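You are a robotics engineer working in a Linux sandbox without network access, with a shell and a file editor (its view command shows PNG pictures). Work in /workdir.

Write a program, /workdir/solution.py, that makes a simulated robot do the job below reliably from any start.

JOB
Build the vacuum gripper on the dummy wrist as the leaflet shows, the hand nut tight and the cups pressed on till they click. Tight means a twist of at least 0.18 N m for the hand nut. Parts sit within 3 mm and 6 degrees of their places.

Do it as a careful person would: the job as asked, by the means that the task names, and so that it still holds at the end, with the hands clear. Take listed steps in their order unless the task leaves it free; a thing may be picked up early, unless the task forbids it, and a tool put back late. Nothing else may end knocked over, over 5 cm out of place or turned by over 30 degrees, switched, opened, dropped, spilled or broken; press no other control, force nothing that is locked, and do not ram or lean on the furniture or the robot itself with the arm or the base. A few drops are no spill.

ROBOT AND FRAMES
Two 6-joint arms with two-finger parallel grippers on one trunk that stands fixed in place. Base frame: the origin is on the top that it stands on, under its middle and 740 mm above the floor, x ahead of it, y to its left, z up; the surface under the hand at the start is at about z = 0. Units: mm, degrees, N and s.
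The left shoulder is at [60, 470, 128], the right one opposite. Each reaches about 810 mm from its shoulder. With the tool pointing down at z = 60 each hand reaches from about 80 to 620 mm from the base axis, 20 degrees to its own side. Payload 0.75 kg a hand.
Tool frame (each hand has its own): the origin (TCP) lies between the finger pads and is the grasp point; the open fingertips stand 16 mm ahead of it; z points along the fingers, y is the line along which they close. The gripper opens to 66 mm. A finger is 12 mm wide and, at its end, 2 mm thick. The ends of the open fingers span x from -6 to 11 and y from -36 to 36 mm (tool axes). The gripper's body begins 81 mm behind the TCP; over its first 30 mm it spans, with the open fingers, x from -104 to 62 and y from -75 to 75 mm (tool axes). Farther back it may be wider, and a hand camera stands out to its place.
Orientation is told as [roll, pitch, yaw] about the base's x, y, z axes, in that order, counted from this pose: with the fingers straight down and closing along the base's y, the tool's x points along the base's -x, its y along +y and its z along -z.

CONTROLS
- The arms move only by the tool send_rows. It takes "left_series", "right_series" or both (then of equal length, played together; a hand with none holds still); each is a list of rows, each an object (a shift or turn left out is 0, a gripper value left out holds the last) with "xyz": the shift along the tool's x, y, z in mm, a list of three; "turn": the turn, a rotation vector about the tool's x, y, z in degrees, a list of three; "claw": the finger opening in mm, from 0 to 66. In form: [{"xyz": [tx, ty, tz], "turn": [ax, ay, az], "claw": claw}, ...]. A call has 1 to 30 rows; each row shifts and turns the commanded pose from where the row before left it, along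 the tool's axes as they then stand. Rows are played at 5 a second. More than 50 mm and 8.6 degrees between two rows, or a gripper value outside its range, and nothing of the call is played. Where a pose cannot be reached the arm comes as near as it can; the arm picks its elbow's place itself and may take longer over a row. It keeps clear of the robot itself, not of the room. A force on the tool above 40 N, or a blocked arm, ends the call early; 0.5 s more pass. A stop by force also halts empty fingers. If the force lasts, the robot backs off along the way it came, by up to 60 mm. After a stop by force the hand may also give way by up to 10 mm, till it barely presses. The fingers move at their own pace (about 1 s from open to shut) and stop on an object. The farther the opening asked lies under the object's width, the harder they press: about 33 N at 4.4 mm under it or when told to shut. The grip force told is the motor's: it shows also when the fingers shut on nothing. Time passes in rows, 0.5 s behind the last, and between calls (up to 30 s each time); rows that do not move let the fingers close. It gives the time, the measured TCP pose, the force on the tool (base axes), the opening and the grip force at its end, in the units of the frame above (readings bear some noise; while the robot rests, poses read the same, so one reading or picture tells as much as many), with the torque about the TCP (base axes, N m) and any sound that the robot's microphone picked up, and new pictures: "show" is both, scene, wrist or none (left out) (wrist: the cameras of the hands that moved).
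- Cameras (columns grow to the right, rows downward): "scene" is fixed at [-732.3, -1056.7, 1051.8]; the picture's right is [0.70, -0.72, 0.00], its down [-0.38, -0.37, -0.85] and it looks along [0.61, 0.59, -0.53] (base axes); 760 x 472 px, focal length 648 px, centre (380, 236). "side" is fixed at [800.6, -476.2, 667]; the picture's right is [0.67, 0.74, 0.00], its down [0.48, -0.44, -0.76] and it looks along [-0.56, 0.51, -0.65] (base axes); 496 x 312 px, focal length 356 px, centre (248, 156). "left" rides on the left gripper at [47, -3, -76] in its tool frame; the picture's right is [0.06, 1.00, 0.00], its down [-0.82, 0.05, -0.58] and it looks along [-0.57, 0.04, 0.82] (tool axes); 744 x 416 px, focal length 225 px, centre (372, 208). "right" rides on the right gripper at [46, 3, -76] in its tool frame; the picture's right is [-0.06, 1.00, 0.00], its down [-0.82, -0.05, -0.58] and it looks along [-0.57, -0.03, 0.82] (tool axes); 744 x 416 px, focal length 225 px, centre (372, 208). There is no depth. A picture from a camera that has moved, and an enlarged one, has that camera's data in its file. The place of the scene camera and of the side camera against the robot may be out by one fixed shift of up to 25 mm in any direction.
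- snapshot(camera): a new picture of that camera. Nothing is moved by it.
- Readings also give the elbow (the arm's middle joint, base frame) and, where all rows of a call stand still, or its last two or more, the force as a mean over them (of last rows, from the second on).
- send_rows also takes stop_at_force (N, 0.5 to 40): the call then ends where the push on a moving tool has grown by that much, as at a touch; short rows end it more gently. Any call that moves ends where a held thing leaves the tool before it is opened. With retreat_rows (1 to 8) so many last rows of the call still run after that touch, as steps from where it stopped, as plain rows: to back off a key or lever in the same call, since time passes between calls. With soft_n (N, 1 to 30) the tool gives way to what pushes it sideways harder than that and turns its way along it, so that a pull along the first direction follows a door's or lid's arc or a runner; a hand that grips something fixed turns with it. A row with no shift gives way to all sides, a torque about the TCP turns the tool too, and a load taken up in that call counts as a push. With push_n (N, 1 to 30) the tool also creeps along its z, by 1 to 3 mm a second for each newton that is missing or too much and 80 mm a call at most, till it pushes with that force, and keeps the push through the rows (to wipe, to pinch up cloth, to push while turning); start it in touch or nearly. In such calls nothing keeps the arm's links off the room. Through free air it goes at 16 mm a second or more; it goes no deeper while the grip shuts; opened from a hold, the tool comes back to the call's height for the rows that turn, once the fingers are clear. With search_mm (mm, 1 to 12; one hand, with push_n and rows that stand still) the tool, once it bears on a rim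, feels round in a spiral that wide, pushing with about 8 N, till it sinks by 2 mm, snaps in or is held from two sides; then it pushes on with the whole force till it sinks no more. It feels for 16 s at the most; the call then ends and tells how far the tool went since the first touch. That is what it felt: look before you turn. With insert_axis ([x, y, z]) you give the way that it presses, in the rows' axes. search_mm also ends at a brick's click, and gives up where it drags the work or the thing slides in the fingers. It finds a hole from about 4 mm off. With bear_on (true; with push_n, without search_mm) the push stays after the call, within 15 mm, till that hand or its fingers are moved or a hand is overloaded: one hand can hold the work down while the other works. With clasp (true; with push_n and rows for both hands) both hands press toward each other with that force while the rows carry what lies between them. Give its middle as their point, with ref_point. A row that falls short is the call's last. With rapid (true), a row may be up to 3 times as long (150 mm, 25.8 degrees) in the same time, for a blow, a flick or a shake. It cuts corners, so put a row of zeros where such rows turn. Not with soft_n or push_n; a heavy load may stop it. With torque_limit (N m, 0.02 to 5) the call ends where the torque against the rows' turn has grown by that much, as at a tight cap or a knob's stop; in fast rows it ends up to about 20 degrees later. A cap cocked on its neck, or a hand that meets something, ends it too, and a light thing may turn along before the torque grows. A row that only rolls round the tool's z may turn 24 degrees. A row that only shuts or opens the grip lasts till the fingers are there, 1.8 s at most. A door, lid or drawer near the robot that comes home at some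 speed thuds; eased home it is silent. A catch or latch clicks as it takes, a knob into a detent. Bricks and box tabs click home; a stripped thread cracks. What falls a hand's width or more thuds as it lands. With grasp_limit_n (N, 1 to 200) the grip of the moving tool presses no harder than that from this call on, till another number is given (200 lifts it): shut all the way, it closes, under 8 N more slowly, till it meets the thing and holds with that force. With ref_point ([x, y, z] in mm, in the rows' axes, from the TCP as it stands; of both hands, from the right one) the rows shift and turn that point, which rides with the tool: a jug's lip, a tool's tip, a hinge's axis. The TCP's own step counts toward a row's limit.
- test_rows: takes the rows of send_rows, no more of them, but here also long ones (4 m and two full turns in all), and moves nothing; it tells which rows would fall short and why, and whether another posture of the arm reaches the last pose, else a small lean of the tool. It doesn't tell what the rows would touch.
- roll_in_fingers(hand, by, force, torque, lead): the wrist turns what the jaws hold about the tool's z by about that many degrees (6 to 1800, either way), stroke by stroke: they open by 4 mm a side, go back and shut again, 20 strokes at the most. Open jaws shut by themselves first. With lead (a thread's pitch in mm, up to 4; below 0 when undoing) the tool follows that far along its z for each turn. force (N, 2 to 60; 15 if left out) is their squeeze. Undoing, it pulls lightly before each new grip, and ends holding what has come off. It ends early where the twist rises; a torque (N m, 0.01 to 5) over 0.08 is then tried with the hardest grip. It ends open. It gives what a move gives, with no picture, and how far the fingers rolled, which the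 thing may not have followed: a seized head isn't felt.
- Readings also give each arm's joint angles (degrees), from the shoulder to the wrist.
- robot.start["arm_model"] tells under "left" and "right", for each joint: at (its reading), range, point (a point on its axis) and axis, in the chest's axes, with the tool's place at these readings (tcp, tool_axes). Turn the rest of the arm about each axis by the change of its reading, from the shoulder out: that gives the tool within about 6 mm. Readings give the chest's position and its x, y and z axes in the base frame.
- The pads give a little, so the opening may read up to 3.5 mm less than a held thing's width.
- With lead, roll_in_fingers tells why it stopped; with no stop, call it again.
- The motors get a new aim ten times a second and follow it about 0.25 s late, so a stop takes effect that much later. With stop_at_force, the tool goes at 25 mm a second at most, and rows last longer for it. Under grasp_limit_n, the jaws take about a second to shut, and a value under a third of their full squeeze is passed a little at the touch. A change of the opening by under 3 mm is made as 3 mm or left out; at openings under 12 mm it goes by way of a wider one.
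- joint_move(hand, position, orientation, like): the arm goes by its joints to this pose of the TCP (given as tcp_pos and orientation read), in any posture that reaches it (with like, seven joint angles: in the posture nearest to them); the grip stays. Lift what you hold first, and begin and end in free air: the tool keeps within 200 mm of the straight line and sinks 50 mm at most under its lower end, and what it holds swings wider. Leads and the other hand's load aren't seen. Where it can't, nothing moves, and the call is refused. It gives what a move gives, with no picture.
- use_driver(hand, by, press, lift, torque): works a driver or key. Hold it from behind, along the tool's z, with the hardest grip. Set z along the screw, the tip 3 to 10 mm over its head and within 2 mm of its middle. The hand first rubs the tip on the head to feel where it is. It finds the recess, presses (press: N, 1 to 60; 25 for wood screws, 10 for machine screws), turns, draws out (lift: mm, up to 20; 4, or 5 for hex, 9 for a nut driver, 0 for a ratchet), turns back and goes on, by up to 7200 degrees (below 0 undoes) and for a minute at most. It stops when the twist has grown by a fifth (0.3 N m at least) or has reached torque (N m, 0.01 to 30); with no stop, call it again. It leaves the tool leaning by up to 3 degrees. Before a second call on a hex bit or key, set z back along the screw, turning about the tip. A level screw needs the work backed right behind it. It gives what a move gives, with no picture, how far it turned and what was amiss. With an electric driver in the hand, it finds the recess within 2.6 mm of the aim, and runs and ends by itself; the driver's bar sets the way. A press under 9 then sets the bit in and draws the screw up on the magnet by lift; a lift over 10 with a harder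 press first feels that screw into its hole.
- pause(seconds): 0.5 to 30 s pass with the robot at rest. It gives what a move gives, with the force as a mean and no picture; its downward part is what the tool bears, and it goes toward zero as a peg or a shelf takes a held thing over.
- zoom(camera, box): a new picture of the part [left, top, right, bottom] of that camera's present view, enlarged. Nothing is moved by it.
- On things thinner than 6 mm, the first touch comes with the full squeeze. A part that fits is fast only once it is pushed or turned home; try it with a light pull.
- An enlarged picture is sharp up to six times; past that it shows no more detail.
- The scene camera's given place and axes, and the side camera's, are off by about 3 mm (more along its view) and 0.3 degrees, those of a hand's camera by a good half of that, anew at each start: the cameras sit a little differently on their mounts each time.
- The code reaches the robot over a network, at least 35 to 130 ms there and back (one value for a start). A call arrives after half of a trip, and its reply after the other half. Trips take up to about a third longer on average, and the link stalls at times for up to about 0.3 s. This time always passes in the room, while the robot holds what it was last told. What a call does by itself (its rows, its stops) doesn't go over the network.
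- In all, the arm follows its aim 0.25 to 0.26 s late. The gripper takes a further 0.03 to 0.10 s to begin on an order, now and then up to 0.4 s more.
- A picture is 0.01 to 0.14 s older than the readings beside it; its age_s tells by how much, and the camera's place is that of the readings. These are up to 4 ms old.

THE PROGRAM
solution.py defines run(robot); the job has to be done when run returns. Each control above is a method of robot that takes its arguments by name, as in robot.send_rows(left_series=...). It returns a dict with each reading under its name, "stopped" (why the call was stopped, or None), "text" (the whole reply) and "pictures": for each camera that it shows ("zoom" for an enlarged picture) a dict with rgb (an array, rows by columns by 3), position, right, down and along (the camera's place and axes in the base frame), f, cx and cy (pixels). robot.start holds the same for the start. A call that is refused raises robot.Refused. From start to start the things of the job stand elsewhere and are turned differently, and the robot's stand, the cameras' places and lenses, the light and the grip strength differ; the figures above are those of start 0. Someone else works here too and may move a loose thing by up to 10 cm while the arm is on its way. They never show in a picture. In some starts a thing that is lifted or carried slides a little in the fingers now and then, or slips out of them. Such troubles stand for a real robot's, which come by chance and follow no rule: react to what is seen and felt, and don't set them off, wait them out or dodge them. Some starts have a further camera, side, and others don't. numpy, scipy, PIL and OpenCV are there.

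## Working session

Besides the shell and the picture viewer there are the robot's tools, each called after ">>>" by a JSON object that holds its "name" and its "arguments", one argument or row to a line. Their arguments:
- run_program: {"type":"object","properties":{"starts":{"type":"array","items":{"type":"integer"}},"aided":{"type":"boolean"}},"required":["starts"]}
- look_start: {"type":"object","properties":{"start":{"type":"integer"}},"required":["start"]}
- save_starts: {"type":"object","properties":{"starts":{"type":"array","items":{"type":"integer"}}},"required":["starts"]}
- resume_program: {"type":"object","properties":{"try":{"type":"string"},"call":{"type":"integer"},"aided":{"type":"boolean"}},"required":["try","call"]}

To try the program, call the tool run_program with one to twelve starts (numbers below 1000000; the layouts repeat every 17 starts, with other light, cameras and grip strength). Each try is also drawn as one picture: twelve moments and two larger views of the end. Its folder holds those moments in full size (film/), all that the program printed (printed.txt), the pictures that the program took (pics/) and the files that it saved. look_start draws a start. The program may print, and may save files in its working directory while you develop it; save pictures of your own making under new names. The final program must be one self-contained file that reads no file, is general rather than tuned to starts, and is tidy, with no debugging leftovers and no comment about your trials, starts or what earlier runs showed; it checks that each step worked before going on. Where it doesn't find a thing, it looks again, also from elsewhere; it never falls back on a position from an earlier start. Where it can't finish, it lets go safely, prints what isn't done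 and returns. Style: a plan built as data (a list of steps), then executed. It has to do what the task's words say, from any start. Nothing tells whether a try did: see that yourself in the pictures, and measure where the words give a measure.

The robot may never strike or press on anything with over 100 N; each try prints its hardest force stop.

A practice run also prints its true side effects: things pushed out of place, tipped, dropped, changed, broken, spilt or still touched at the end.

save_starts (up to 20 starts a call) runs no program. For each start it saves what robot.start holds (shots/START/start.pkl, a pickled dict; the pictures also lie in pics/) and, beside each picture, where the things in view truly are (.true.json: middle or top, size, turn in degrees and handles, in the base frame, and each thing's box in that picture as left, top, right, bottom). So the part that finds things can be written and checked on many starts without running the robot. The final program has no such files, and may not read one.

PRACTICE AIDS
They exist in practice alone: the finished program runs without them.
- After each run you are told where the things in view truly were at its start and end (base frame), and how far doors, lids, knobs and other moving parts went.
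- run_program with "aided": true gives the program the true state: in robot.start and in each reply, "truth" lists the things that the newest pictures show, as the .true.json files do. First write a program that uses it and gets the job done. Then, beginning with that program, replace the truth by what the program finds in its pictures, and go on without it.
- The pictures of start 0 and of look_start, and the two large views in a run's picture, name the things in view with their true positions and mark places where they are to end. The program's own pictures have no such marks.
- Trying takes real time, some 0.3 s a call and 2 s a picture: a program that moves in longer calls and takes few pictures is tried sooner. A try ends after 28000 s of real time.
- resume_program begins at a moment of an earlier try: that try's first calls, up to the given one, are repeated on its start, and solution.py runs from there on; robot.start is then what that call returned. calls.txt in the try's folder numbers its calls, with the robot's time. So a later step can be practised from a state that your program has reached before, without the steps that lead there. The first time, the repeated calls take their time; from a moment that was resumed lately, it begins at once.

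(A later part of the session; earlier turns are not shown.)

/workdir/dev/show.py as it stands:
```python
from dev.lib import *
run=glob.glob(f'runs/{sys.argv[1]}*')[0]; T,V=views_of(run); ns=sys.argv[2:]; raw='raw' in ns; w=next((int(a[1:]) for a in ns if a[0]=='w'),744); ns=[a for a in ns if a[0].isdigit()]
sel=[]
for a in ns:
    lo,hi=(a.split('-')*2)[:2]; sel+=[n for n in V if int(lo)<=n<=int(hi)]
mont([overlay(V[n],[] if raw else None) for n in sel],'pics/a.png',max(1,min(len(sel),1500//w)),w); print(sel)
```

>>> {"name": "run_program", "arguments": {
  "starts": [238,239,240,241,242,243,244,245,246,247,248,249]
}}

```text
start 238: the program ran to its end; ended at 953 s after 600 calls; force stops 0; side effects: none; picture: runs/039_start238/film.png
truly, at the start (base frame, mm): wrist adapter middle [412.0, 288.0, 8.0], turned 140.0 degrees; vacuum manifold middle [181.0, 36.0, 11.0], turned -58.0 degrees; cup stem middle [300.0, 116.0, 26.0], turned 91.0 degrees; cup stem middle [419.0, -260.0, 26.0], turned 11.0 degrees; cup stem middle [460.0, 18.0, 26.0], turned 150.0 degrees; cup stem middle [419.0, -360.0, 26.0], turned 84.0 degrees; clamp strip middle [328.0, 343.0, 18.0], turned -94.0 degrees; hand nut middle [201.0, 388.0, 9.0], turned -151.0 degrees; suction cup middle [430.0, 71.0, 12.0], turned 102.0 degrees; suction cup middle [140.0, -189.0, 12.0], turned -1.0 degrees; suction cup middle [362.0, -39.0, 12.0], turned -64.0 degrees; suction cup middle [433.0, -138.0, 12.0], turned -120.0 degrees; stem holder middle [355.0, -205.0, 9.0], turned -90.0 degrees; strip rest middle [328.0, 343.0, 7.0], turned -94.0 degrees; leaflet middle [600.0, 106.0, 133.0], turned -92.0 degrees
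truly, at the end (base frame, mm): wrist adapter middle [305.0, 30.0, 50.0], turned 89.0 degrees; vacuum manifold middle [305.0, 30.0, 69.0], turned -91.0 degrees; cup stem middle [307.0, 117.0, 93.0], turned 103.0 degrees; cup stem middle [306.0, 77.0, 93.0], turned 74.0 degrees; cup stem middle [304.0, -57.0, 93.0], turned 103.0 degrees; cup stem middle [305.0, -17.0, 93.0], turned 133.0 degrees; clamp strip middle [306.0, 29.0, 88.0], turned -91.0 degrees; hand nut middle [305.0, 30.0, 101.0], turned -55.0 degrees; suction cup middle [307.0, 117.0, 122.0], turned 86.0 degrees; suction cup middle [306.0, 77.0, 122.0], turned -16.0 degrees; suction cup middle [304.0, -57.0, 122.0], turned 70.0 degrees; suction cup middle [305.0, -17.0, 122.0], turned -107.0 degrees; strip rest middle [328.0, 343.0, 7.0], turned -94.0 degrees; stem holder middle [355.0, -205.0, 9.0], turned -90.0 degrees
[120] fit the manifold: the manifold is no longer where it was
[424] tighten the hand nut: the hand nut is not down on the strip
[600] The vacuum gripper is built.

start 239: the program ran to its end; ended at 1538 s after 1171 calls; force stops 0; side effects: none; picture: runs/039_start239/film.png
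truly, at the start (base frame, mm): wrist adapter middle [164.0, 85.0, 8.0], turned 65.0 degrees; vacuum manifold middle [430.0, 340.0, 11.0], turned -25.0 degrees; cup stem middle [159.0, -8.0, 26.0], turned 66.0 degrees; cup stem middle [219.0, -317.0, 26.0], turned -50.0 degrees; cup stem middle [416.0, -287.0, 26.0], turned 116.0 degrees; cup stem middle [260.0, -348.0, 26.0], turned -58.0 degrees; clamp strip middle [260.0, 257.0, 18.0], turned -93.0 degrees; hand nut middle [319.0, -119.0, 9.0], turned 153.0 degrees; suction cup middle [253.0, -172.0, 12.0], turned 145.0 degrees; suction cup middle [446.0, 59.0, 12.0], turned 28.0 degrees; suction cup middle [395.0, -60.0, 12.0], turned 108.0 degrees; suction cup middle [414.0, -116.0, 12.0], turned 171.0 degrees; stem holder middle [355.0, -255.0, 9.0], turned -90.0 degrees; strip rest middle [260.0, 257.0, 7.0], turned -93.0 degrees; leaflet middle [619.0, -11.0, 133.0], turned -86.0 degrees
truly, at the end (base frame, mm): wrist adapter middle [305.0, -20.0, 50.0], turned 90.0 degrees; vacuum manifold middle [305.0, -20.0, 69.0], turned -90.0 degrees; cup stem middle [305.0, 67.0, 93.0], turned 76.0 degrees; cup stem middle [305.0, -67.0, 93.0], turned -44.0 degrees; cup stem middle [306.0, -107.0, 93.0], turned 145.0 degrees; cup stem middle [305.0, 27.0, 93.0], turned -20.0 degrees; clamp strip middle [306.0, -21.0, 88.0], turned -90.0 degrees; hand nut middle [305.0, -20.0, 101.0], turned -94.0 degrees; suction cup middle [305.0, 27.0, 122.0], turned -33.0 degrees; suction cup middle [305.0, 67.0, 122.0], turned 14.0 degrees; suction cup middle [305.0, -67.0, 122.0], turned -132.0 degrees; suction cup middle [359.0, -126.0, 12.0], turned 145.0 degrees; strip rest middle [260.0, 257.0, 7.0], turned -93.0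 degrees; stem holder middle [355.0, -255.0, 9.0], turned -90.0 degrees
[429] fit the cup at +47 mm: the cup is no longer where it was
[487] fit the cup at -47 mm: the cup has shifted in the fingers
[636] fit the cup at -87 mm: no cup was found within reach
[742] fit the cup at -87 mm: no cup was found within reach
[848] fit the cup at -87 mm: no cup was found within reach
[954] fit the cup at -87 mm: no cup was found within reach
[1060] fit the cup at -87 mm: no cup was found within reach
[1168] fit the cup at -87 mm: no cup was found within reach
[1171] Not done: fit the cup at -87 mm

start 240: the program ran to its end; ended at 769 s after 498 calls; force stops 0; side effects: none; picture: runs/039_start240/film.png
truly, at the start (base frame, mm): wrist adapter middle [121.0, 72.0, 8.0], turned -54.0 degrees; vacuum manifold middle [356.0, 200.0, 11.0], turned 94.0 degrees; cup stem middle [351.0, -247.0, 26.0], turned -167.0 degrees; cup stem middle [341.0, -153.0, 26.0], turned 10.0 degrees; cup stem middle [237.0, -284.0, 26.0], turned 100.0 degrees; cup stem middle [293.0, -218.0, 26.0], turned -45.0 degrees; clamp strip middle [235.0, 229.0, 18.0], turned -122.0 degrees; hand nut middle [135.0, -89.0, 9.0], turned 50.0 degrees; suction cup middle [190.0, -353.0, 12.0], turned -88.0 degrees; suction cup middle [115.0, -299.0, 12.0], turned -136.0 degrees; suction cup middle [436.0, -238.0, 12.0], turned 32.0 degrees; suction cup middle [210.0, -224.0, 12.0], turned -55.0 degrees; strip rest middle [235.0, 229.0, 7.0], turned -122.0 degrees; stem holder middle [305.0, -355.0, 9.0], turned -90.0 degrees; leaflet middle [575.0, -163.0, 133.0], turned -90.0 degrees
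truly, at the end (base frame, mm): wrist adapter middle [255.0, -120.0, 50.0], turned -90.0 degrees; vacuum manifold middle [255.0, -120.0, 69.0], turned -89.0 degrees; cup stem middle [256.0, -167.0, 93.0], turned -134.0 degrees; cup stem middle [257.0, -207.0, 93.0], turned 42.0 degrees; cup stem middle [254.0, -33.0, 93.0], turned 106.0 degrees; cup stem middle [255.0, -73.0, 93.0], turned -43.0 degrees; clamp strip middle [256.0, -121.0, 88.0], turned 91.0 degrees; hand nut middle [255.0, -120.0, 101.0], turned 161.0 degrees; suction cup middle [257.0, -207.0, 122.0], turned -74.0 degrees; suction cup middle [256.0, -167.0, 122.0], turned -180.0 degrees; suction cup middle [255.0, -73.0, 122.0], turned -28.0 degrees; suction cup middle [254.0, -33.0, 122.0], turned -23.0 degrees; stem holder middle [305.0, -355.0, 9.0], turned -90.0 degrees; strip rest middle [236.0, 229.0, 7.0], turned -122.0 degrees; leaflet middle [575.0, -163.0, 133.0], turned -90.0 degrees
[498] The vacuum gripper is built.

start 241: the program ran to its end; ended at 799 s after 510 calls; force stops 0; side effects: none; picture: runs/039_start241/film.png
truly, at the start (base frame, mm): wrist adapter middle [387.0, 24.0, 8.0], turned 160.0 degrees; vacuum manifold middle [141.0, 168.0, 11.0], turned 80.0 degrees; cup stem middle [297.0, -461.0, 26.0], turned -101.0 degrees; cup stem middle [191.0, -202.0, 26.0], turned 11.0 degrees; cup stem middle [420.0, -171.0, 26.0], turned 93.0 degrees; cup stem middle [349.0, -169.0, 26.0], turned -92.0 degrees; clamp strip middle [302.0, 194.0, 18.0], turned -88.0 degrees; hand nut middle [251.0, 36.0, 9.0], turned 105.0 degrees; suction cup middle [229.0, -123.0, 12.0], turned -41.0 degrees; suction cup middle [218.0, -365.0, 12.0], turned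 155.0 degrees; suction cup middle [456.0, -321.0, 12.0], turned -141.0 degrees; suction cup middle [332.0, -538.0, 12.0], turned -116.0 degrees; stem holder middle [355.0, -305.0, 9.0], turned -90.0 degrees; strip rest middle [302.0, 194.0, 7.0], turned -88.0 degrees; leaflet middle [597.0, 15.0, 133.0], turned -95.0 degrees
truly, at the end (base frame, mm): wrist adapter middle [305.0, -70.0, 50.0], turned 90.0 degrees; vacuum manifold middle [305.0, -70.0, 69.0], turned 90.0 degrees; cup stem middle [306.0, 17.0, 93.0], turned -47.0 degrees; cup stem middle [306.0, -23.0, 93.0], turned 15.0 degrees; cup stem middle [305.0, -117.0, 93.0], turned 104.0 degrees; cup stem middle [304.0, -157.0, 93.0], turned -36.0 degrees; clamp strip middle [306.0, -71.0, 88.0], turned -91.0 degrees; hand nut middle [305.0, -70.0, 101.0], turned -160.0 degrees; suction cup middle [304.0, -157.0, 122.0], turned -101.0 degrees; suction cup middle [305.0, -117.0, 122.0], turned -176.0 degrees; suction cup middle [306.0, -23.0, 122.0], turned -66.0 degrees; suction cup middle [306.0, 17.0, 122.0], turned -41.0 degrees; stem holder middle [355.0, -305.0, 9.0], turned -90.0 degrees; strip rest middle [302.0, 194.0, 7.0], turned -88.0 degrees
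[510] The vacuum gripper is built.

start 242: the program ran to its end; ended at 797 s after 503 calls; force stops 0; side effects: none; picture: runs/039_start242/film.png
truly, at the start (base frame, mm): wrist adapter middle [109.0, 48.0, 8.0], turned 179.0 degrees; vacuum manifold middle [383.0, 265.0, 11.0], turned 95.0 degrees; cup stem middle [224.0, -199.0, 26.0], turned 7.0 degrees; cup stem middle [459.0, -268.0, 26.0], turned 17.0 degrees; cup stem middle [439.0, -318.0, 26.0], turned 139.0 degrees; cup stem middle [411.0, -101.0, 26.0], turned -28.0 degrees; clamp strip middle [271.0, 303.0, 18.0], turned -85.0 degrees; hand nut middle [414.0, 36.0, 9.0], turned -141.0 degrees; suction cup middle [104.0, -305.0, 12.0], turned -174.0 degrees; suction cup middle [103.0, -236.0, 12.0], turned -108.0 degrees; suction cup middle [286.0, -431.0, 12.0], turned 2.0 degrees; suction cup middle [228.0, -430.0, 12.0], turned 158.0 degrees; stem holder middle [355.0, -305.0, 9.0], turned -90.0 degrees; leaflet middle [605.0, -41.0, 133.0], turned -88.0 degrees; strip rest middle [271.0, 303.0, 7.0], turned -85.0 degrees
truly, at the end (base frame, mm): wrist adapter middle [305.0, -70.0, 50.0], turned -90.0 degrees; vacuum manifold middle [305.0, -70.0, 69.0], turned 91.0 degrees; cup stem middle [306.0, -117.0, 93.0], turned 15.0 degrees; cup stem middle [306.0, -157.0, 93.0], turned 44.0 degrees; cup stem middle [304.0, -23.0, 93.0], turned -164.0 degrees; cup stem middle [304.0, 17.0, 93.0], turned -14.0 degrees; clamp strip middle [305.0, -71.0, 88.0], turned 91.0 degrees; hand nut middle [305.0, -70.0, 101.0], turned -76.0 degrees; suction cup middle [306.0, -157.0, 122.0], turned -125.0 degrees; suction cup middle [304.0, -23.0, 122.0], turned -90.0 degrees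; suction cup middle [304.0, 17.0, 122.0], turned 49.0 degrees; suction cup middle [306.0, -117.0, 122.0], turned -179.0 degrees; strip rest middle [272.0, 303.0, 7.0], turned -85.0 degrees; stem holder middle [355.0, -305.0, 9.0], turned -90.0 degrees
[77] fit the adapter: the move was stopped: stopped in row 6 (right hand): the held thing left the tool; the commanded pose is now the measured one
[125] fit the manifold: the manifold is no longer where it was
[474] fit the cup at -87 mm: the cup is no longer where it was
[503] The vacuum gripper is built.

start 243: the program ran to its end; ended at 831 s after 532 calls; force stops 0; side effects: none; picture: runs/039_start243/film.png
truly, at the start (base frame, mm): wrist adapter middle [281.0, 91.0, 8.0], turned -130.0 degrees; vacuum manifold middle [415.0, 215.0, 11.0], turned -173.0 degrees; cup stem middle [364.0, -239.0, 26.0], turned 131.0 degrees; cup stem middle [373.0, -173.0, 26.0], turned -24.0 degrees; cup stem middle [217.0, -397.0, 26.0], turned -146.0 degrees; cup stem middle [242.0, -236.0, 26.0], turned -59.0 degrees; clamp strip middle [215.0, 268.0, 18.0], turned -78.0 degrees; hand nut middle [278.0, -177.0, 9.0], turned 131.0 degrees; suction cup middle [378.0, 1.0, 12.0], turned -52.0 degrees; suction cup middle [396.0, -374.0, 12.0], turned -140.0 degrees; suction cup middle [85.0, -214.0, 12.0], turned 32.0 degrees; suction cup middle [384.0, -113.0, 12.0], turned 74.0 degrees; stem holder middle [305.0, -305.0, 9.0], turned -90.0 degrees; leaflet middle [564.0, -157.0, 133.0], turned -86.0 degrees; strip rest middle [215.0, 268.0, 7.0], turned -78.0 degrees
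truly, at the end (base frame, mm): wrist adapter middle [255.0, -70.0, 50.0], turned -89.0 degrees; vacuum manifold middle [255.0, -70.0, 69.0], turned -90.0 degrees; cup stem middle [255.0, -23.0, 93.0], turned 167.0 degrees; cup stem middle [256.0, 17.0, 93.0], turned -16.0 degrees; cup stem middle [255.0, -157.0, 93.0], turned -144.0 degrees; cup stem middle [255.0, -117.0, 93.0], turned -46.0 degrees; clamp strip middle [256.0, -71.0, 88.0], turned 90.0 degrees; hand nut middle [255.0, -70.0, 101.0], turned -94.0 degrees; suction cup middle [255.0, -157.0, 122.0], turned -22.0 degrees; suction cup middle [255.0, -117.0, 122.0], turned -95.0 degrees; suction cup middle [255.0, -23.0, 122.0], turned 33.0 degrees; suction cup middle [256.0, 17.0, 122.0], turned 107.0 degrees; stem holder middle [305.0, -305.0, 9.0], turned -90.0 degrees; strip rest middle [215.0, 268.0, 7.0], turned -78.0 degrees; leaflet middle [564.0, -157.0, 133.0], turned -86.0 degrees
[94] fit the adapter: the adapter is no longer where it was
[131] fit the manifold: the move was stopped: stopped in row 8 (left hand): the held thing left the tool; the commanded pose is now the measured one
[245] fit the stem at -47 mm: the stem has shifted in the fingers
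[532] The vacuum gripper is built.

start 244: the program ran to its end; ended at 778 s after 515 calls; force stops 0; side effects: none; picture: runs/039_start244/film.png
truly, at the start (base frame, mm): wrist adapter middle [393.0, -172.0, 8.0], turned -69.0 degrees; vacuum manifold middle [322.0, 44.0, 11.0], turned -74.0 degrees; cup stem middle [95.0, -229.0, 26.0], turned 163.0 degrees; cup stem middle [155.0, -176.0, 26.0], turned -22.0 degrees; cup stem middle [229.0, -483.0, 26.0], turned 57.0 degrees; cup stem middle [226.0, -411.0, 26.0], turned 157.0 degrees; clamp strip middle [203.0, 238.0, 18.0], turned -80.0 degrees; hand nut middle [94.0, 210.0, 9.0], turned 48.0 degrees; suction cup middle [391.0, -292.0, 12.0], turned 90.0 degrees; suction cup middle [228.0, -363.0, 12.0], turned -5.0 degrees; suction cup middle [113.0, -107.0, 12.0], turned -12.0 degrees; suction cup middle [221.0, -226.0, 12.0], turned 144.0 degrees; stem holder middle [305.0, -355.0, 9.0], turned -90.0 degrees; leaflet middle [572.0, -163.0, 133.0], turned -96.0 degrees; strip rest middle [203.0, 238.0, 7.0], turned -80.0 degrees
truly, at the end (base frame, mm): wrist adapter middle [255.0, -120.0, 50.0], turned -91.0 degrees; vacuum manifold middle [255.0, -120.0, 69.0], turned -91.0 degrees; cup stem middle [256.0, -73.0, 93.0], turned 142.0 degrees; cup stem middle [256.0, -33.0, 93.0], turned -45.0 degrees; cup stem middle [254.0, -207.0, 93.0], turned 87.0 degrees; cup stem middle [255.0, -167.0, 93.0], turned -135.0 degrees; clamp strip middle [255.0, -121.0, 88.0], turned 89.0 degrees; hand nut middle [255.0, -120.0, 101.0], turned 128.0 degrees; suction cup middle [254.0, -207.0, 122.0], turned 134.0 degrees; suction cup middle [256.0, -33.0, 122.0], turned 26.0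 degrees; suction cup middle [256.0, -73.0, 122.0], turned 2.0 degrees; suction cup middle [255.0, -167.0, 122.0], turned 145.0 degrees; stem holder middle [305.0, -355.0, 9.0], turned -90.0 degrees; strip rest middle [203.0, 239.0, 7.0], turned -80.0 degrees; leaflet middle [572.0, -163.0, 133.0], turned -96.0 degrees
[515] The vacuum gripper is built.

start 245: the program ran to its end; ended at 812 s after 529 calls; force stops 0; side effects: none; picture: runs/039_start245/film.png
truly, at the start (base frame, mm): wrist adapter middle [145.0, 56.0, 8.0], turned -27.0 degrees; vacuum manifold middle [434.0, 298.0, 11.0], turned -44.0 degrees; cup stem middle [342.0, -5.0, 26.0], turned 90.0 degrees; cup stem middle [147.0, -58.0, 26.0], turned -47.0 degrees; cup stem middle [113.0, -340.0, 26.0], turned -161.0 degrees; cup stem middle [85.0, -91.0, 26.0], turned 75.0 degrees; clamp strip middle [208.0, 279.0, 18.0], turned -79.0 degrees; hand nut middle [235.0, 137.0, 9.0], turned -102.0 degrees; suction cup middle [399.0, -20.0, 12.0], turned -152.0 degrees; suction cup middle [382.0, -226.0, 12.0], turned -109.0 degrees; suction cup middle [399.0, -398.0, 12.0], turned -22.0 degrees; suction cup middle [219.0, -287.0, 12.0], turned 117.0 degrees; strip rest middle [208.0, 279.0, 7.0], turned -79.0 degrees; stem holder middle [305.0, -305.0, 9.0], turned -90.0 degrees; leaflet middle [561.0, -50.0, 133.0], turned -97.0 degrees
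truly, at the end (base frame, mm): wrist adapter middle [255.0, -70.0, 50.0], turned -90.0 degrees; vacuum manifold middle [255.0, -70.0, 69.0], turned -90.0 degrees; cup stem middle [255.0, -117.0, 93.0], turned 105.0 degrees; cup stem middle [255.0, 17.0, 93.0], turned -75.0 degrees; cup stem middle [255.0, -157.0, 93.0], turned -165.0 degrees; cup stem middle [255.0, -23.0, 93.0], turned 45.0 degrees; clamp strip middle [254.0, -69.0, 88.0], turned 90.0 degrees; hand nut middle [255.0, -70.0, 101.0], turned -25.0 degrees; suction cup middle [255.0, -157.0, 122.0], turned -106.0 degrees; suction cup middle [255.0, -117.0, 122.0], turned -95.0 degrees; suction cup middle [255.0, -23.0, 122.0], turned 53.0 degrees; suction cup middle [255.0, 17.0, 122.0], turned 134.0 degrees; stem holder middle [305.0, -305.0, 9.0], turned -90.0 degrees; strip rest middle [208.0, 279.0, 7.0], turned -79.0 degrees
[113] fit the manifold: the move was stopped: stopped in row 8 (left hand): the held thing left the tool; the commanded pose is now the measured one
[529] The vacuum gripper is built.

start 246: the program ran to its end; ended at 866 s after 560 calls; force stops 0; side effects: none; picture: runs/039_start246/film.png
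truly, at the start (base frame, mm): wrist adapter middle [393.0, 96.0, 8.0], turned 96.0 degrees; vacuum manifold middle [442.0, 294.0, 11.0], turned -97.0 degrees; cup stem middle [318.0, 137.0, 26.0], turned 136.0 degrees; cup stem middle [294.0, -259.0, 26.0], turned -90.0 degrees; cup stem middle [469.0, 24.0, 26.0], turned -24.0 degrees; cup stem middle [199.0, -106.0, 26.0], turned 62.0 degrees; clamp strip middle [139.0, 239.0, 18.0], turned -65.0 degrees; hand nut middle [356.0, -96.0, 9.0], turned -99.0 degrees; suction cup middle [202.0, -319.0, 12.0], turned -87.0 degrees; suction cup middle [331.0, -425.0, 12.0], turned -117.0 degrees; suction cup middle [198.0, -448.0, 12.0], turned -34.0 degrees; suction cup middle [286.0, -123.0, 12.0], turned -103.0 degrees; stem holder middle [355.0, -255.0, 9.0], turned -90.0 degrees; strip rest middle [139.0, 239.0, 7.0], turned -65.0 degrees; leaflet middle [622.0, -37.0, 133.0], turned -82.0 degrees
truly, at the end (base frame, mm): wrist adapter middle [305.0, -20.0, 50.0], turned 90.0 degrees; vacuum manifold middle [305.0, -20.0, 69.0], turned -90.0 degrees; cup stem middle [306.0, 67.0, 93.0], turned 105.0 degrees; cup stem middle [305.0, 27.0, 93.0], turned -75.0 degrees; cup stem middle [305.0, -107.0, 93.0], turned -74.0 degrees; cup stem middle [305.0, -67.0, 93.0], turned 45.0 degrees; clamp strip middle [306.0, -21.0, 88.0], turned -90.0 degrees; hand nut middle [305.0, -20.0, 101.0], turned -79.0 degrees; suction cup middle [306.0, 67.0, 122.0], turned -42.0 degrees; suction cup middle [305.0, 27.0, 122.0], turned 140.0 degrees; suction cup middle [305.0, -107.0, 122.0], turned 42.0 degrees; suction cup middle [305.0, -67.0, 122.0], turned -116.0 degrees; stem holder middle [355.0, -255.0, 9.0], turned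 -90.0 degrees; strip rest middle [139.0, 240.0, 7.0], turned -65.0 degrees
[560] The vacuum gripper is built.

start 247: the program ran to its end; ended at 730 s after 482 calls; force stops 0; side effects: none; picture: runs/039_start247/film.png
truly, at the start (base frame, mm): wrist adapter middle [102.0, 24.0, 8.0], turned -162.0 degrees; vacuum manifold middle [323.0, 257.0, 11.0], turned -100.0 degrees; cup stem middle [283.0, -78.0, 26.0], turned -34.0 degrees; cup stem middle [368.0, -298.0, 26.0], turned -45.0 degrees; cup stem middle [166.0, 124.0, 26.0], turned 25.0 degrees; cup stem middle [125.0, -264.0, 26.0], turned -23.0 degrees; clamp strip middle [164.0, 263.0, 18.0], turned -56.0 degrees; hand nut middle [369.0, 95.0, 9.0], turned 14.0 degrees; suction cup middle [220.0, -208.0, 12.0], turned -27.0 degrees; suction cup middle [361.0, 27.0, 12.0], turned -103.0 degrees; suction cup middle [391.0, -37.0, 12.0], turned -145.0 degrees; suction cup middle [386.0, -386.0, 12.0], turned -65.0 degrees; stem holder middle [305.0, -205.0, 9.0], turned -90.0 degrees; strip rest middle [164.0, 263.0, 7.0], turned -56.0 degrees; leaflet middle [580.0, 29.0, 133.0], turned -103.0 degrees
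truly, at the end (base frame, mm): wrist adapter middle [255.0, 30.0, 50.0], turned 90.0 degrees; vacuum manifold middle [255.0, 30.0, 69.0], turned -91.0 degrees; cup stem middle [256.0, 77.0, 93.0], turned -10.0 degrees; cup stem middle [254.0, -17.0, 93.0], turned -16.0 degrees; cup stem middle [253.0, -57.0, 93.0], turned -38.0 degrees; clamp strip middle [255.0, 29.0, 88.0], turned -91.0 degrees; hand nut middle [255.0, 30.0, 101.0], turned 123.0 degrees; suction cup middle [256.0, 77.0, 122.0], turned -27.0 degrees; suction cup middle [256.0, 117.0, 122.0], turned -118.0 degrees; suction cup middle [253.0, -57.0, 122.0], turned -103.0 degrees; suction cup middle [254.0, -17.0, 122.0], turned -20.0 degrees; strip rest middle [164.0, 263.0, 7.0], turned -56.0 degrees; stem holder middle [305.0, -205.0, 9.0], turned -90.0 degrees
[482] The vacuum gripper is built.

start 248: the program ran to its end; ended at 881 s after 542 calls; force stops 0; side effects: none; picture: runs/039_start248/film.png
truly, at the start (base frame, mm): wrist adapter middle [72.0, 321.0, 8.0], turned -12.0 degrees; vacuum manifold middle [361.0, 285.0, 11.0], turned -91.0 degrees; cup stem middle [224.0, 123.0, 26.0], turned -7.0 degrees; cup stem middle [254.0, -124.0, 26.0], turned 72.0 degrees; cup stem middle [389.0, -336.0, 26.0], turned -28.0 degrees; cup stem middle [62.0, -315.0, 26.0], turned -175.0 degrees; clamp strip middle [258.0, 307.0, 18.0], turned -89.0 degrees; hand nut middle [186.0, -40.0, 9.0], turned -109.0 degrees; suction cup middle [275.0, 104.0, 12.0], turned 10.0 degrees; suction cup middle [389.0, -224.0, 12.0], turned -56.0 degrees; suction cup middle [185.0, -215.0, 12.0], turned -130.0 degrees; suction cup middle [179.0, -441.0, 12.0], turned -36.0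 degrees; strip rest middle [258.0, 307.0, 7.0], turned -89.0 degrees; leaflet middle [554.0, 17.0, 133.0], turned -85.0 degrees; stem holder middle [305.0, -255.0, 9.0], turned -90.0 degrees
truly, at the end (base frame, mm): wrist adapter middle [255.0, -20.0, 50.0], turned -90.0 degrees; vacuum manifold middle [255.0, -20.0, 69.0], turned -89.0 degrees; cup stem middle [256.0, -67.0, 93.0], turned 16.0 degrees; cup stem middle [256.0, -107.0, 93.0], turned 166.0 degrees; clamp strip middle [256.0, -21.0, 88.0], turned -89.0 degrees; hand nut middle [255.0, -20.0, 101.0], turned 68.0 degrees; suction cup middle [254.0, 67.0, 122.0], turned -3.0 degrees; suction cup middle [255.0, 27.0, 122.0], turned 5.0 degrees; suction cup middle [256.0, -67.0, 122.0], turned -158.0 degrees; suction cup middle [256.0, -107.0, 122.0], turned -116.0 degrees; strip rest middle [259.0, 307.0, 7.0], turned -89.0 degrees; stem holder middle [305.0, -255.0, 9.0], turned -90.0 degrees
[493] fit the cup at -87 mm: the cup is no longer where it was
[542] The vacuum gripper is built.

start 249: the program ran to its end; ended at 815 s after 527 calls; force stops 0; side effects: none; picture: runs/039_start249/film.png
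truly, at the start (base frame, mm): wrist adapter middle [126.0, 142.0, 8.0], turned 12.0 degrees; vacuum manifold middle [334.0, 162.0, 11.0], turned -108.0 degrees; cup stem middle [187.0, -219.0, 26.0], turned -34.0 degrees; cup stem middle [195.0, -319.0, 26.0], turned 16.0 degrees; cup stem middle [214.0, 28.0, 26.0], turned -12.0 degrees; cup stem middle [247.0, -517.0, 26.0], turned -80.0 degrees; clamp strip middle [173.0, 288.0, 18.0], turned -66.0 degrees; hand nut middle [354.0, -50.0, 9.0], turned -28.0 degrees; suction cup middle [146.0, -99.0, 12.0], turned 100.0 degrees; suction cup middle [378.0, -133.0, 12.0], turned -60.0 degrees; suction cup middle [292.0, -178.0, 12.0], turned 60.0 degrees; suction cup middle [182.0, -424.0, 12.0], turned -75.0 degrees; strip rest middle [173.0, 288.0, 7.0], turned -66.0 degrees; stem holder middle [305.0, -305.0, 9.0], turned -90.0 degrees; leaflet middle [576.0, -119.0, 133.0], turned -93.0 degrees
truly, at the end (base frame, mm): wrist adapter middle [255.0, -70.0, 50.0], turned 90.0 degrees; vacuum manifold middle [255.0, -70.0, 69.0], turned 89.0 degrees; cup stem middle [254.0, -117.0, 93.0], turned -46.0 degrees; cup stem middle [256.0, -23.0, 93.0], turned 30.0 degrees; cup stem middle [256.0, 17.0, 93.0], turned 14.0 degrees; cup stem middle [253.0, -157.0, 93.0], turned -6.0 degrees; clamp strip middle [254.0, -71.0, 88.0], turned -91.0 degrees; hand nut middle [255.0, -70.0, 101.0], turned 164.0 degrees; suction cup middle [254.0, -117.0, 122.0], turned -20.0 degrees; suction cup middle [256.0, -23.0, 122.0], turned -16.0 degrees; suction cup middle [256.0, 17.0, 122.0], turned 88.0 degrees; suction cup middle [253.0, -157.0, 122.0], turned 31.0 degrees; stem holder middle [305.0, -305.0, 9.0], turned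 -90.0 degrees; strip rest middle [173.0, 288.0, 7.0], turned -66.0 degrees
[527] The vacuum gripper is built.
```

```bash
cd /workdir; dev/sm 039; W=170 dev/lg 039_start239 'STATE cup+47' 110 | grep -v "fit cup score 0.[0-5].* | .* tilt [0-9]\.[0-9])" | head -70
```

```text
039_start238: takes 19 snaps 4 searches 2 tw 0.33 0.33  other:  lowfits 0
039_start239: takes 14 snaps 3 searches 3 tw 0.30 0.34  other:  lowfits 0
039_start240: takes 14 snaps 4 searches 0 tw 0.30 0.35  other:  lowfits 0
039_start241: takes 14 snaps 4 searches 1 tw 0.33 0.36  other:  lowfits 0
039_start242: takes 16 snaps 4 searches 2 tw 0.34 0.32  other:  lowfits 0
039_start243: takes 16 snaps 4 searches 7 tw 0.31 0.31  other:  lowfits 0
039_start244: takes 14 snaps 4 searches 2 tw 0.36 0.32  other:  lowfits 0
039_start245: takes 15 snaps 4 searches 2 tw 0.33 0.34  other:  lowfits 0
039_start246: takes 17 snaps 4 searches 3 tw 0.32 0.34  other:  lowfits 0
039_start247: takes 14 snaps 4 searches 1 tw 0.32 0.32  other:  lowfits 0
039_start248: takes 18 snaps 4 searches 2 tw 0.34 0.33  other:  lowfits 0
039_start249: takes 15 snaps 4 searches 3 tw 0.30 0.32  other:  lowfits 0
[415] STATE cup+47
[415] TAKE cup right slant 0 0 cost 4.5 room 15.0 (420.5 -115.6 -1.5 | 0.0 tilt 0.1) q [44. 37. 74. -0. 69. 14.] [ 63. 46. 35. 0. 98. 153.]
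[422] fit cup score 0.23 n 172 (391.7 -123.3 14.6 | -160.7 tilt 83.6) moved [ 1.8 1.9 35.5 164.4 -0.5 -20.7]
[422] fit cup score 0.14 n 184 (361.7 -123.5 22.7 | 179.9 tilt 177.8) moved [ 6.6 1.4 1.3 -1.7 1.4 0.1]
[425] fit cup score 0.27 n 173 (355.5 -129.9 9.7 | 17.0 tilt 81.8) moved [ 1.5 -2.7 -2.8 -15.6 -0.1 2.4]
[425] fit cup score 0.23 n 177 (369.9 -122.5 20.5 | 179.8 tilt 178.8) moved [-0.3 4.4 3.5 -0.9 -0.7 0.2]
[429] fit cup score 0.15 n 143 (376.7 -111.7 9.2 | -154.9 tilt 83.0) moved [ 5.2 15. 20.6 145.3 1.7 -19.5]
[429] fit cup score 0.14 n 174 (360.3 -122.9 23.2 | 179.9 tilt 178.3) moved [ 7.3 3.9 0.8 -0.8 1.5 0.1]
[429] PRINT fit the cup at +47 mm: the cup is no longer where it was
[430] TAKE cup right slant 1 0 cost 5.1 room 11.4 (259.7 -173.6 -1.6 | 0.0 tilt 1.0) q [ 57. 13. 115. -1. 52. -32.] [ 63. 46. 35. 0. 98. 153.]
[433] fit cup score 0.86 n 103 (262.0 -169.9 0.7 | -0.6 tilt 0.5) moved [ 2.4 3.7 2.3 0.4 0.3 -0.6]
[436] settled in 0 off [ 1.2 -0.03 -0.23 -0.1 0.06 0. ] F [0.5 0.8 2.4] gap 44.8
[438] gap 17.0
[441] fit cup score 0.65 n 50 (309.5 28.4 135.5 | -89.0 tilt 3.0) moved [ 1.7 -0.5 -0.8 1.4 -1.1 0.5]
[441] fit cup score 0.76 n 53 (308.8 28.6 135.8 | -89.6 tilt 1.7) moved [ 1.5 -1.2 -0.6 -1. -0.9 -0.1]
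[441] fit cup score 0.79 n 58 (308.9 30.1 137.5 | -89.2 tilt 3.3) moved [-0. -1. 1. -1. 0.7 0.3]
[441] fit cup score 0.78 n 64 (309.0 30.7 138.5 | -89.3 tilt 3.6) moved [-0.7 -0.8 2. -1. 1.1 0.2]
[442] fit build score 0.81 n 241 (308.6 -17.7 0.6 | 90.7 tilt 0.7) moved [ 0.8 2.1 0.6 0.6 -0.5 0.3]
[446] settled in 0 off [-0.51 0.54 11.85 0.02 0.13 0.11] F [ 6.7 11.2 2.2] gap 25.4
[449] lowered 9(0.2,0.9) 8(0.4,0.7) 8(0.3,0.8) F [3.8 7.9 3.5] tilt 0.7
[450] {'push_n': 9, 'search_mm': 3} t 732.7 went: [-2.1, -2.0, -6.2] / it sank and bears again, or is held from two sides [cmd=meas]
[451] pressed [-1.4 -1.5 -6.1] at (309.0 27.5 112.1 | -89.0 tilt 2.0) F [-3.7 -6.8 -2.8] gap 25.4 rest [0.2 0.4 0.6] [ 0.6 -0.7 -1.1]
[452] {} t 735.9 heard: snap
[452] bear 12 off [-0.48 -0.05 -3.2 -0.27 -0.19 0.12] F [-4.4 -8.7 13.5] gap 25.4
[457] fit cup score 0.86 n 98 (310.1 28.1 110.0 | 90.5 tilt 0.3) moved [-0.1 0. 0.4 -0.2 0.2 0. ]
[457] STATE cup-47
[457] TAKE cup right slant 1 0 cost 2.6 room 7.9 (401.5 -59.1 -4.2 | 0.6 tilt 0.6) q [50. 43. 63. 1. 74. 49.] [58. 25. 73. 0. 82. -2.]
[461] fit cup score 0.86 n 101 (401.3 -58.2 -0.7 | 0.8 tilt 0.0) moved [-0.2 0.9 3.4 -0.3 -0.5 0.1]
[466] settled in 2 off [-0.49 -0.47 0.91 -0.43 0.55 0.12] F [-1. -1.3 0.7] gap 44.6
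[468] gap 17.6
[470] fit cup score 0.73 n 59 (312.0 -67.5 136.1 | 59.9 tilt 0.9) moved [-0.3 -2. -0.7 -0.7 -0.1 -0.4]
[470] fit cup score 0.81 n 63 (311.6 -67.9 136.9 | 61.7 tilt 1.0) moved [-0.9 -1.9 0. -0.8 0.3 1.4]
[470] fit cup score 0.73 n 68 (311.3 -68.6 137.8 | 60.3 tilt 2.1) moved [-1.6 -2. 1. -1.6 0.9 0.1]
[471] fit build score 0.69 n 384 (315.1 -10.4 2.5 | 90.7 tilt 2.4) moved [ 8.3 -4.7 2.5 -2.2 0.9 0.2]
[475] settled in 0 off [ 0.49 -0.16 12.43 -0.09 0.07 -0.16] F [ 0.7 -0.1 1.7] gap 26.2
[479] lowered 9(0.4,-0.1) 7(0.2,-0.2) 6(1.0,1.1) 5(2.1,3.3) F [ 2.2 2.9 12.4] tilt 1.2
[480] {'push_n': 9, 'search_mm': 3} t 791.4 went: [-11.6, 9.9, -26.5] / it sank and bears again, or is held from two sides [cmd=meas]
[481] pressed [-11.7 9.8 -26.4] at (300.0 -50.7 88.1 | 63.6 tilt 0.4) F [-1.5 -3.3 -0.1] gap 25.4 rest [0. 0. 0.] [1.3 0.5 1.3]
[486] fit cup score 0.31 n 72 (322.4 -61.6 131.3 | 59.1 tilt 11.7) moved [ 7.9 -7.4 -0.4 -4. -10.9 -1.5]
[486] fit cup score 0.27 n 79 (310.3 -53.8 131.5 | 60.4 tilt 11.5) moved [ 8.7 6.9 -0.1 2.9 -11. 0.4]
[487] fit cup score 0.86 n 99 (309.0 -72.5 140.7 | 59.8 tilt 24.5) moved [-13.2 -1.2 23.1 -1.1 104.6 0.5]
[487] fit cup score 0.68 n 113 (308.1 -73.3 142.3 | 59.7 tilt 26.3) moved [-11.8 -0.8 24.4 -1. 106.3 0.2]
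[487] fit cup score 0.52 n 126 (307.8 -72.8 141.9 | 60.5 tilt 26.1) moved [-12.2 -0.3 24.1 -0. 106.2 0.4]
[487] fit cup score 0.52 n 123 (310.7 -72.8 139.9 | 58.6 tilt 24.4) moved [-13.9 -2.8 22.4 -1.9 104.5 -0.5]
[487] fit cup score 0.42 n 123 (311.3 -72.8 139.3 | 57.9 tilt 24.4) moved [-14.4 -3.4 21.9 -2.5 104.4 -0.9]
[487] fit cup score 0.31 n 170 (309.5 -71.8 143.0 | 59.6 tilt 44.4) moved [-10.8 -1.3 22.6 -1. 124.5 0.4]
[487] fit cup score 0.31 n 130 (304.2 -77.4 151.8 | 62.1 tilt 65.7) moved [ -3.4 0.6 31.5 0.7 145.8 0.8]
[487] fit cup score 0.31 n 142 (308.4 -73.0 145.8 | 60.2 tilt 60.5) moved [ -8.3 -0.9 24.6 -0.8 140.5 1.6]
[487] PRINT fit the cup at -47 mm: the cup has shifted in the fingers
[490] fit cup score 0.85 n 102 (308.4 -73.1 144.7 | 60.5 tilt 24.7) moved [-0.2 -0.2 0.2 -0. 0.1 0. ]
[490] fit cup score 0.66 n 113 (308.0 -74.1 146.3 | 59.0 tilt 26.4) moved [-1.9 -0.3 1.2 -0.8 1.8 -1.3]
[490] fit cup score 0.49 n 119 (309.1 -73.8 145.2 | 58.9 tilt 24.2) moved [-0.7 -1.1 0.5 -1.7 -0.5 -1.5]
[490] fit cup score 0.55 n 122 (310.1 -73.5 144.1 | 59.9 tilt 24.2) moved [ 0.4 -1.8 -0.1 -0.9 -0.4 -0.6]
[490] fit cup score 0.47 n 134 (307.1 -71.2 143.1 | 61.9 tilt 24.4) moved [ 1.4 1.9 -0.8 -0.6 -0.2 1.3]
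[490] fit cup score 0.43 n 142 (306.8 -70.9 143.1 | 61.8 tilt 24.0) moved [ 1.4 2.4 -0.7 0.4 -0.5 1.1]
[490] fit cup score 0.38 n 127 (311.9 -73.6 142.9 | 59.3 tilt 24.1) moved [ 1.7 -3.4 -0.9 -0.7 -0.5 -1.1]
[490] fit cup score 0.37 n 148 (306.1 -70.1 142.3 | 61.9 tilt 24.3) moved [ 2. 3.3 -1.3 0.6 -0.3 1.3]
[492] fit cup score 0.84 n 101 (421.1 -43.4 31.3 | 104.5 tilt 1.8) moved [-2.4 -0.8 1.5 0.1 1.7 -0.6]
[492] fit cup score 0.68 n 111 (421.4 -42.8 31.0 | 103.5 tilt 1.3) moved [-1.8 -1.2 1.2 -1.4 0.2 -1.6]
[494] settled in 0 off [ 0.1 0.13 5.27 0.06 -0.15 0.12] F [0.9 0.3 1.9] gap 24.6
[497] lowered 2(-0.2,-0.1) -1(0.2,-0.0) -4(0.4,-0.3) F [-0.2 -0.2 4.8] tilt 0.1
[501] fit cup score 0.86 n 131 (422.5 -41.3 -4.5 | -2.0 tilt 1.3) moved [ 1.2 -1.4 -4.5 -1.2 0.6 -2. ]
[501] TAKE cup right slant 1 0 cost 0.6 room 16.7 (422.5 -41.3 -4.5 | -2.0 tilt 1.3) q [50. 52. 47. -0. 82. 7.] [58. 25. 73. 0. 82. -2.]
[505] fit cup score 0.87 n 103 (424.2 -44.4 -2.8 | -3.1 tilt 2.0) moved [ 1.7 -3.1 1.7 -0.7 0. -1.1]
[508] settled in 0 off [-1.19 0.24 -1.6 0.17 0.07 0.04] F [1.2 0.8 1.7] gap 43.5
[510] gap 16.7
[512] fit cup score 0.61 n 60 (310.3 -62.9 137.8 | 60.4 tilt 0.2) moved [ 1.3 -0.9 -0.5 -0.3 -0.2 -0.3]
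[512] fit cup score 0.82 n 68 (310.0 -63.4 138.5 | 59.1 tilt 0.9) moved [ 0.7 -0.9 0.2 -0.8 0.4 -1.6]
[512] fit cup score 0.78 n 79 (309.3 -64.3 139.8 | 59.5 tilt 1.8) moved [-0.4 -0.7 1.5 -1. 1.4 -1.2]
[513] fit build score 0.67 n 537 (311.1 -26.9 -2.3 | 90.6 tilt 2.3) moved [-8.5 -0.6 -2.3 0.2 2.3 0. ]
```

```bash
cd /workdir; grep "^\[\(419\|42[0-9]\|471\|513\|51[4-9]\|52[0-9]\)\]" runs/039_start239/log.txt | grep -v "joint_move" | sed 's/ sd .*//' | cut -c1-210; dev/py dev/show.py 039_start239 419 422 425 429 471 513 w500
```

```text
[419]    fit cup score 0.00 n 90 (438.8 -123.9 2.3 | -1.7 tilt 6.6) moved [18.2 -8.3  3.8 -2.9 -5.9 -1.8]
[422]    fit cup score 0.20 n 96 (366.1 -124.2 -4.6 | 0.1 tilt 0.6) moved [-2.2  0.7 -4.6  0.1  0.6  0.1]
[422]    fit cup score 0.23 n 172 (391.7 -123.3 14.6 | -160.7 tilt 83.6) moved [  1.8   1.9  35.5 164.4  -0.5 -20.7]
[422]    fit cup score 0.14 n 184 (361.7 -123.5 22.7 | 179.9 tilt 177.8) moved [ 6.6  1.4  1.3 -1.7  1.4  0.1]
[425]    fit cup score 0.24 n 105 (372.9 -130.2 -0.0 | -0.1 tilt 1.0) moved [ 3.2 -3.3 -0.  -0.7 -0.7 -0.1]
[425]    fit cup score 0.27 n 173 (355.5 -129.9 9.7 | 17.0 tilt 81.8) moved [  1.5  -2.7  -2.8 -15.6  -0.1   2.4]
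[425]    fit cup score 0.23 n 177 (369.9 -122.5 20.5 | 179.8 tilt 178.8) moved [-0.3  4.4  3.5 -0.9 -0.7  0.2]
[429]    fit cup score 0.18 n 79 (366.4 -122.9 -0.5 | 0.0 tilt 1.0) moved [-1.2  3.9 -0.5  1.   0.2  0. ]
[429]    fit cup score 0.15 n 143 (376.7 -111.7 9.2 | -154.9 tilt 83.0) moved [  5.2  15.   20.6 145.3   1.7 -19.5]
[429]    fit cup score 0.14 n 174 (360.3 -122.9 23.2 | 179.9 tilt 178.3) moved [ 7.3  3.9  0.8 -0.8  1.5  0.1]
[429] PRINT fit the cup at +47 mm: the cup is no longer where it was
[471]    fit build score 0.69 n 384 (315.1 -10.4 2.5 | 90.7 tilt 2.4) moved [ 8.3 -4.7  2.5 -2.2  0.9  0.2]
[471]    obs right ok chi 41.4 tool moved [-1.  -6.6 -2.9] dq [ 0.7 -0.1  0.7 -1.7 -1.7  1.6] cam [ 2.3  0.7 -0.4] wrist [310.2 -18.6  90.5]
[513]    fit build score 0.67 n 537 (311.1 -26.9 -2.3 | 90.6 tilt 2.3) moved [-8.5 -0.6 -2.3  0.2  2.3  0. ]
[513]    obs right ok chi 8.4 tool moved [-0.7  3.5  0.3] dq [ 0.9 -0.1  0.1 -1.2 -2.7  1.6] cam [ 2.3  0.7 -0.4] wrist [310.6 -18.4  90.6]
[519]    settled in 2 off [-0.31  0.07 10.69 -0.23  0.14  0.41] F [-0.5 -0.4  0.7] lag [-0.    0.33  0.37  0.13  0.13 -0.09] gap 24.8
[524]    lowered 7(-0.5,0.2) 4(-0.7,0.1) 1(-0.6,0.3) 1(-0.6,0.6) 1(-0.4,1.2) F [-0.1 -0.5 16.8] tilt 0.9
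[525]    send_rows {} t 857.7 heard: snap
[525]    bear 12 off [-0.04 -0.88 -1.12  0.36 -0.48  0.18] F [-0.2  0.1 16.6] lag [ 0.16 -1.43  0.26  0.26 -0.79  0.05] gap 24.6
[419, 422, 425, 429, 471, 513]
```

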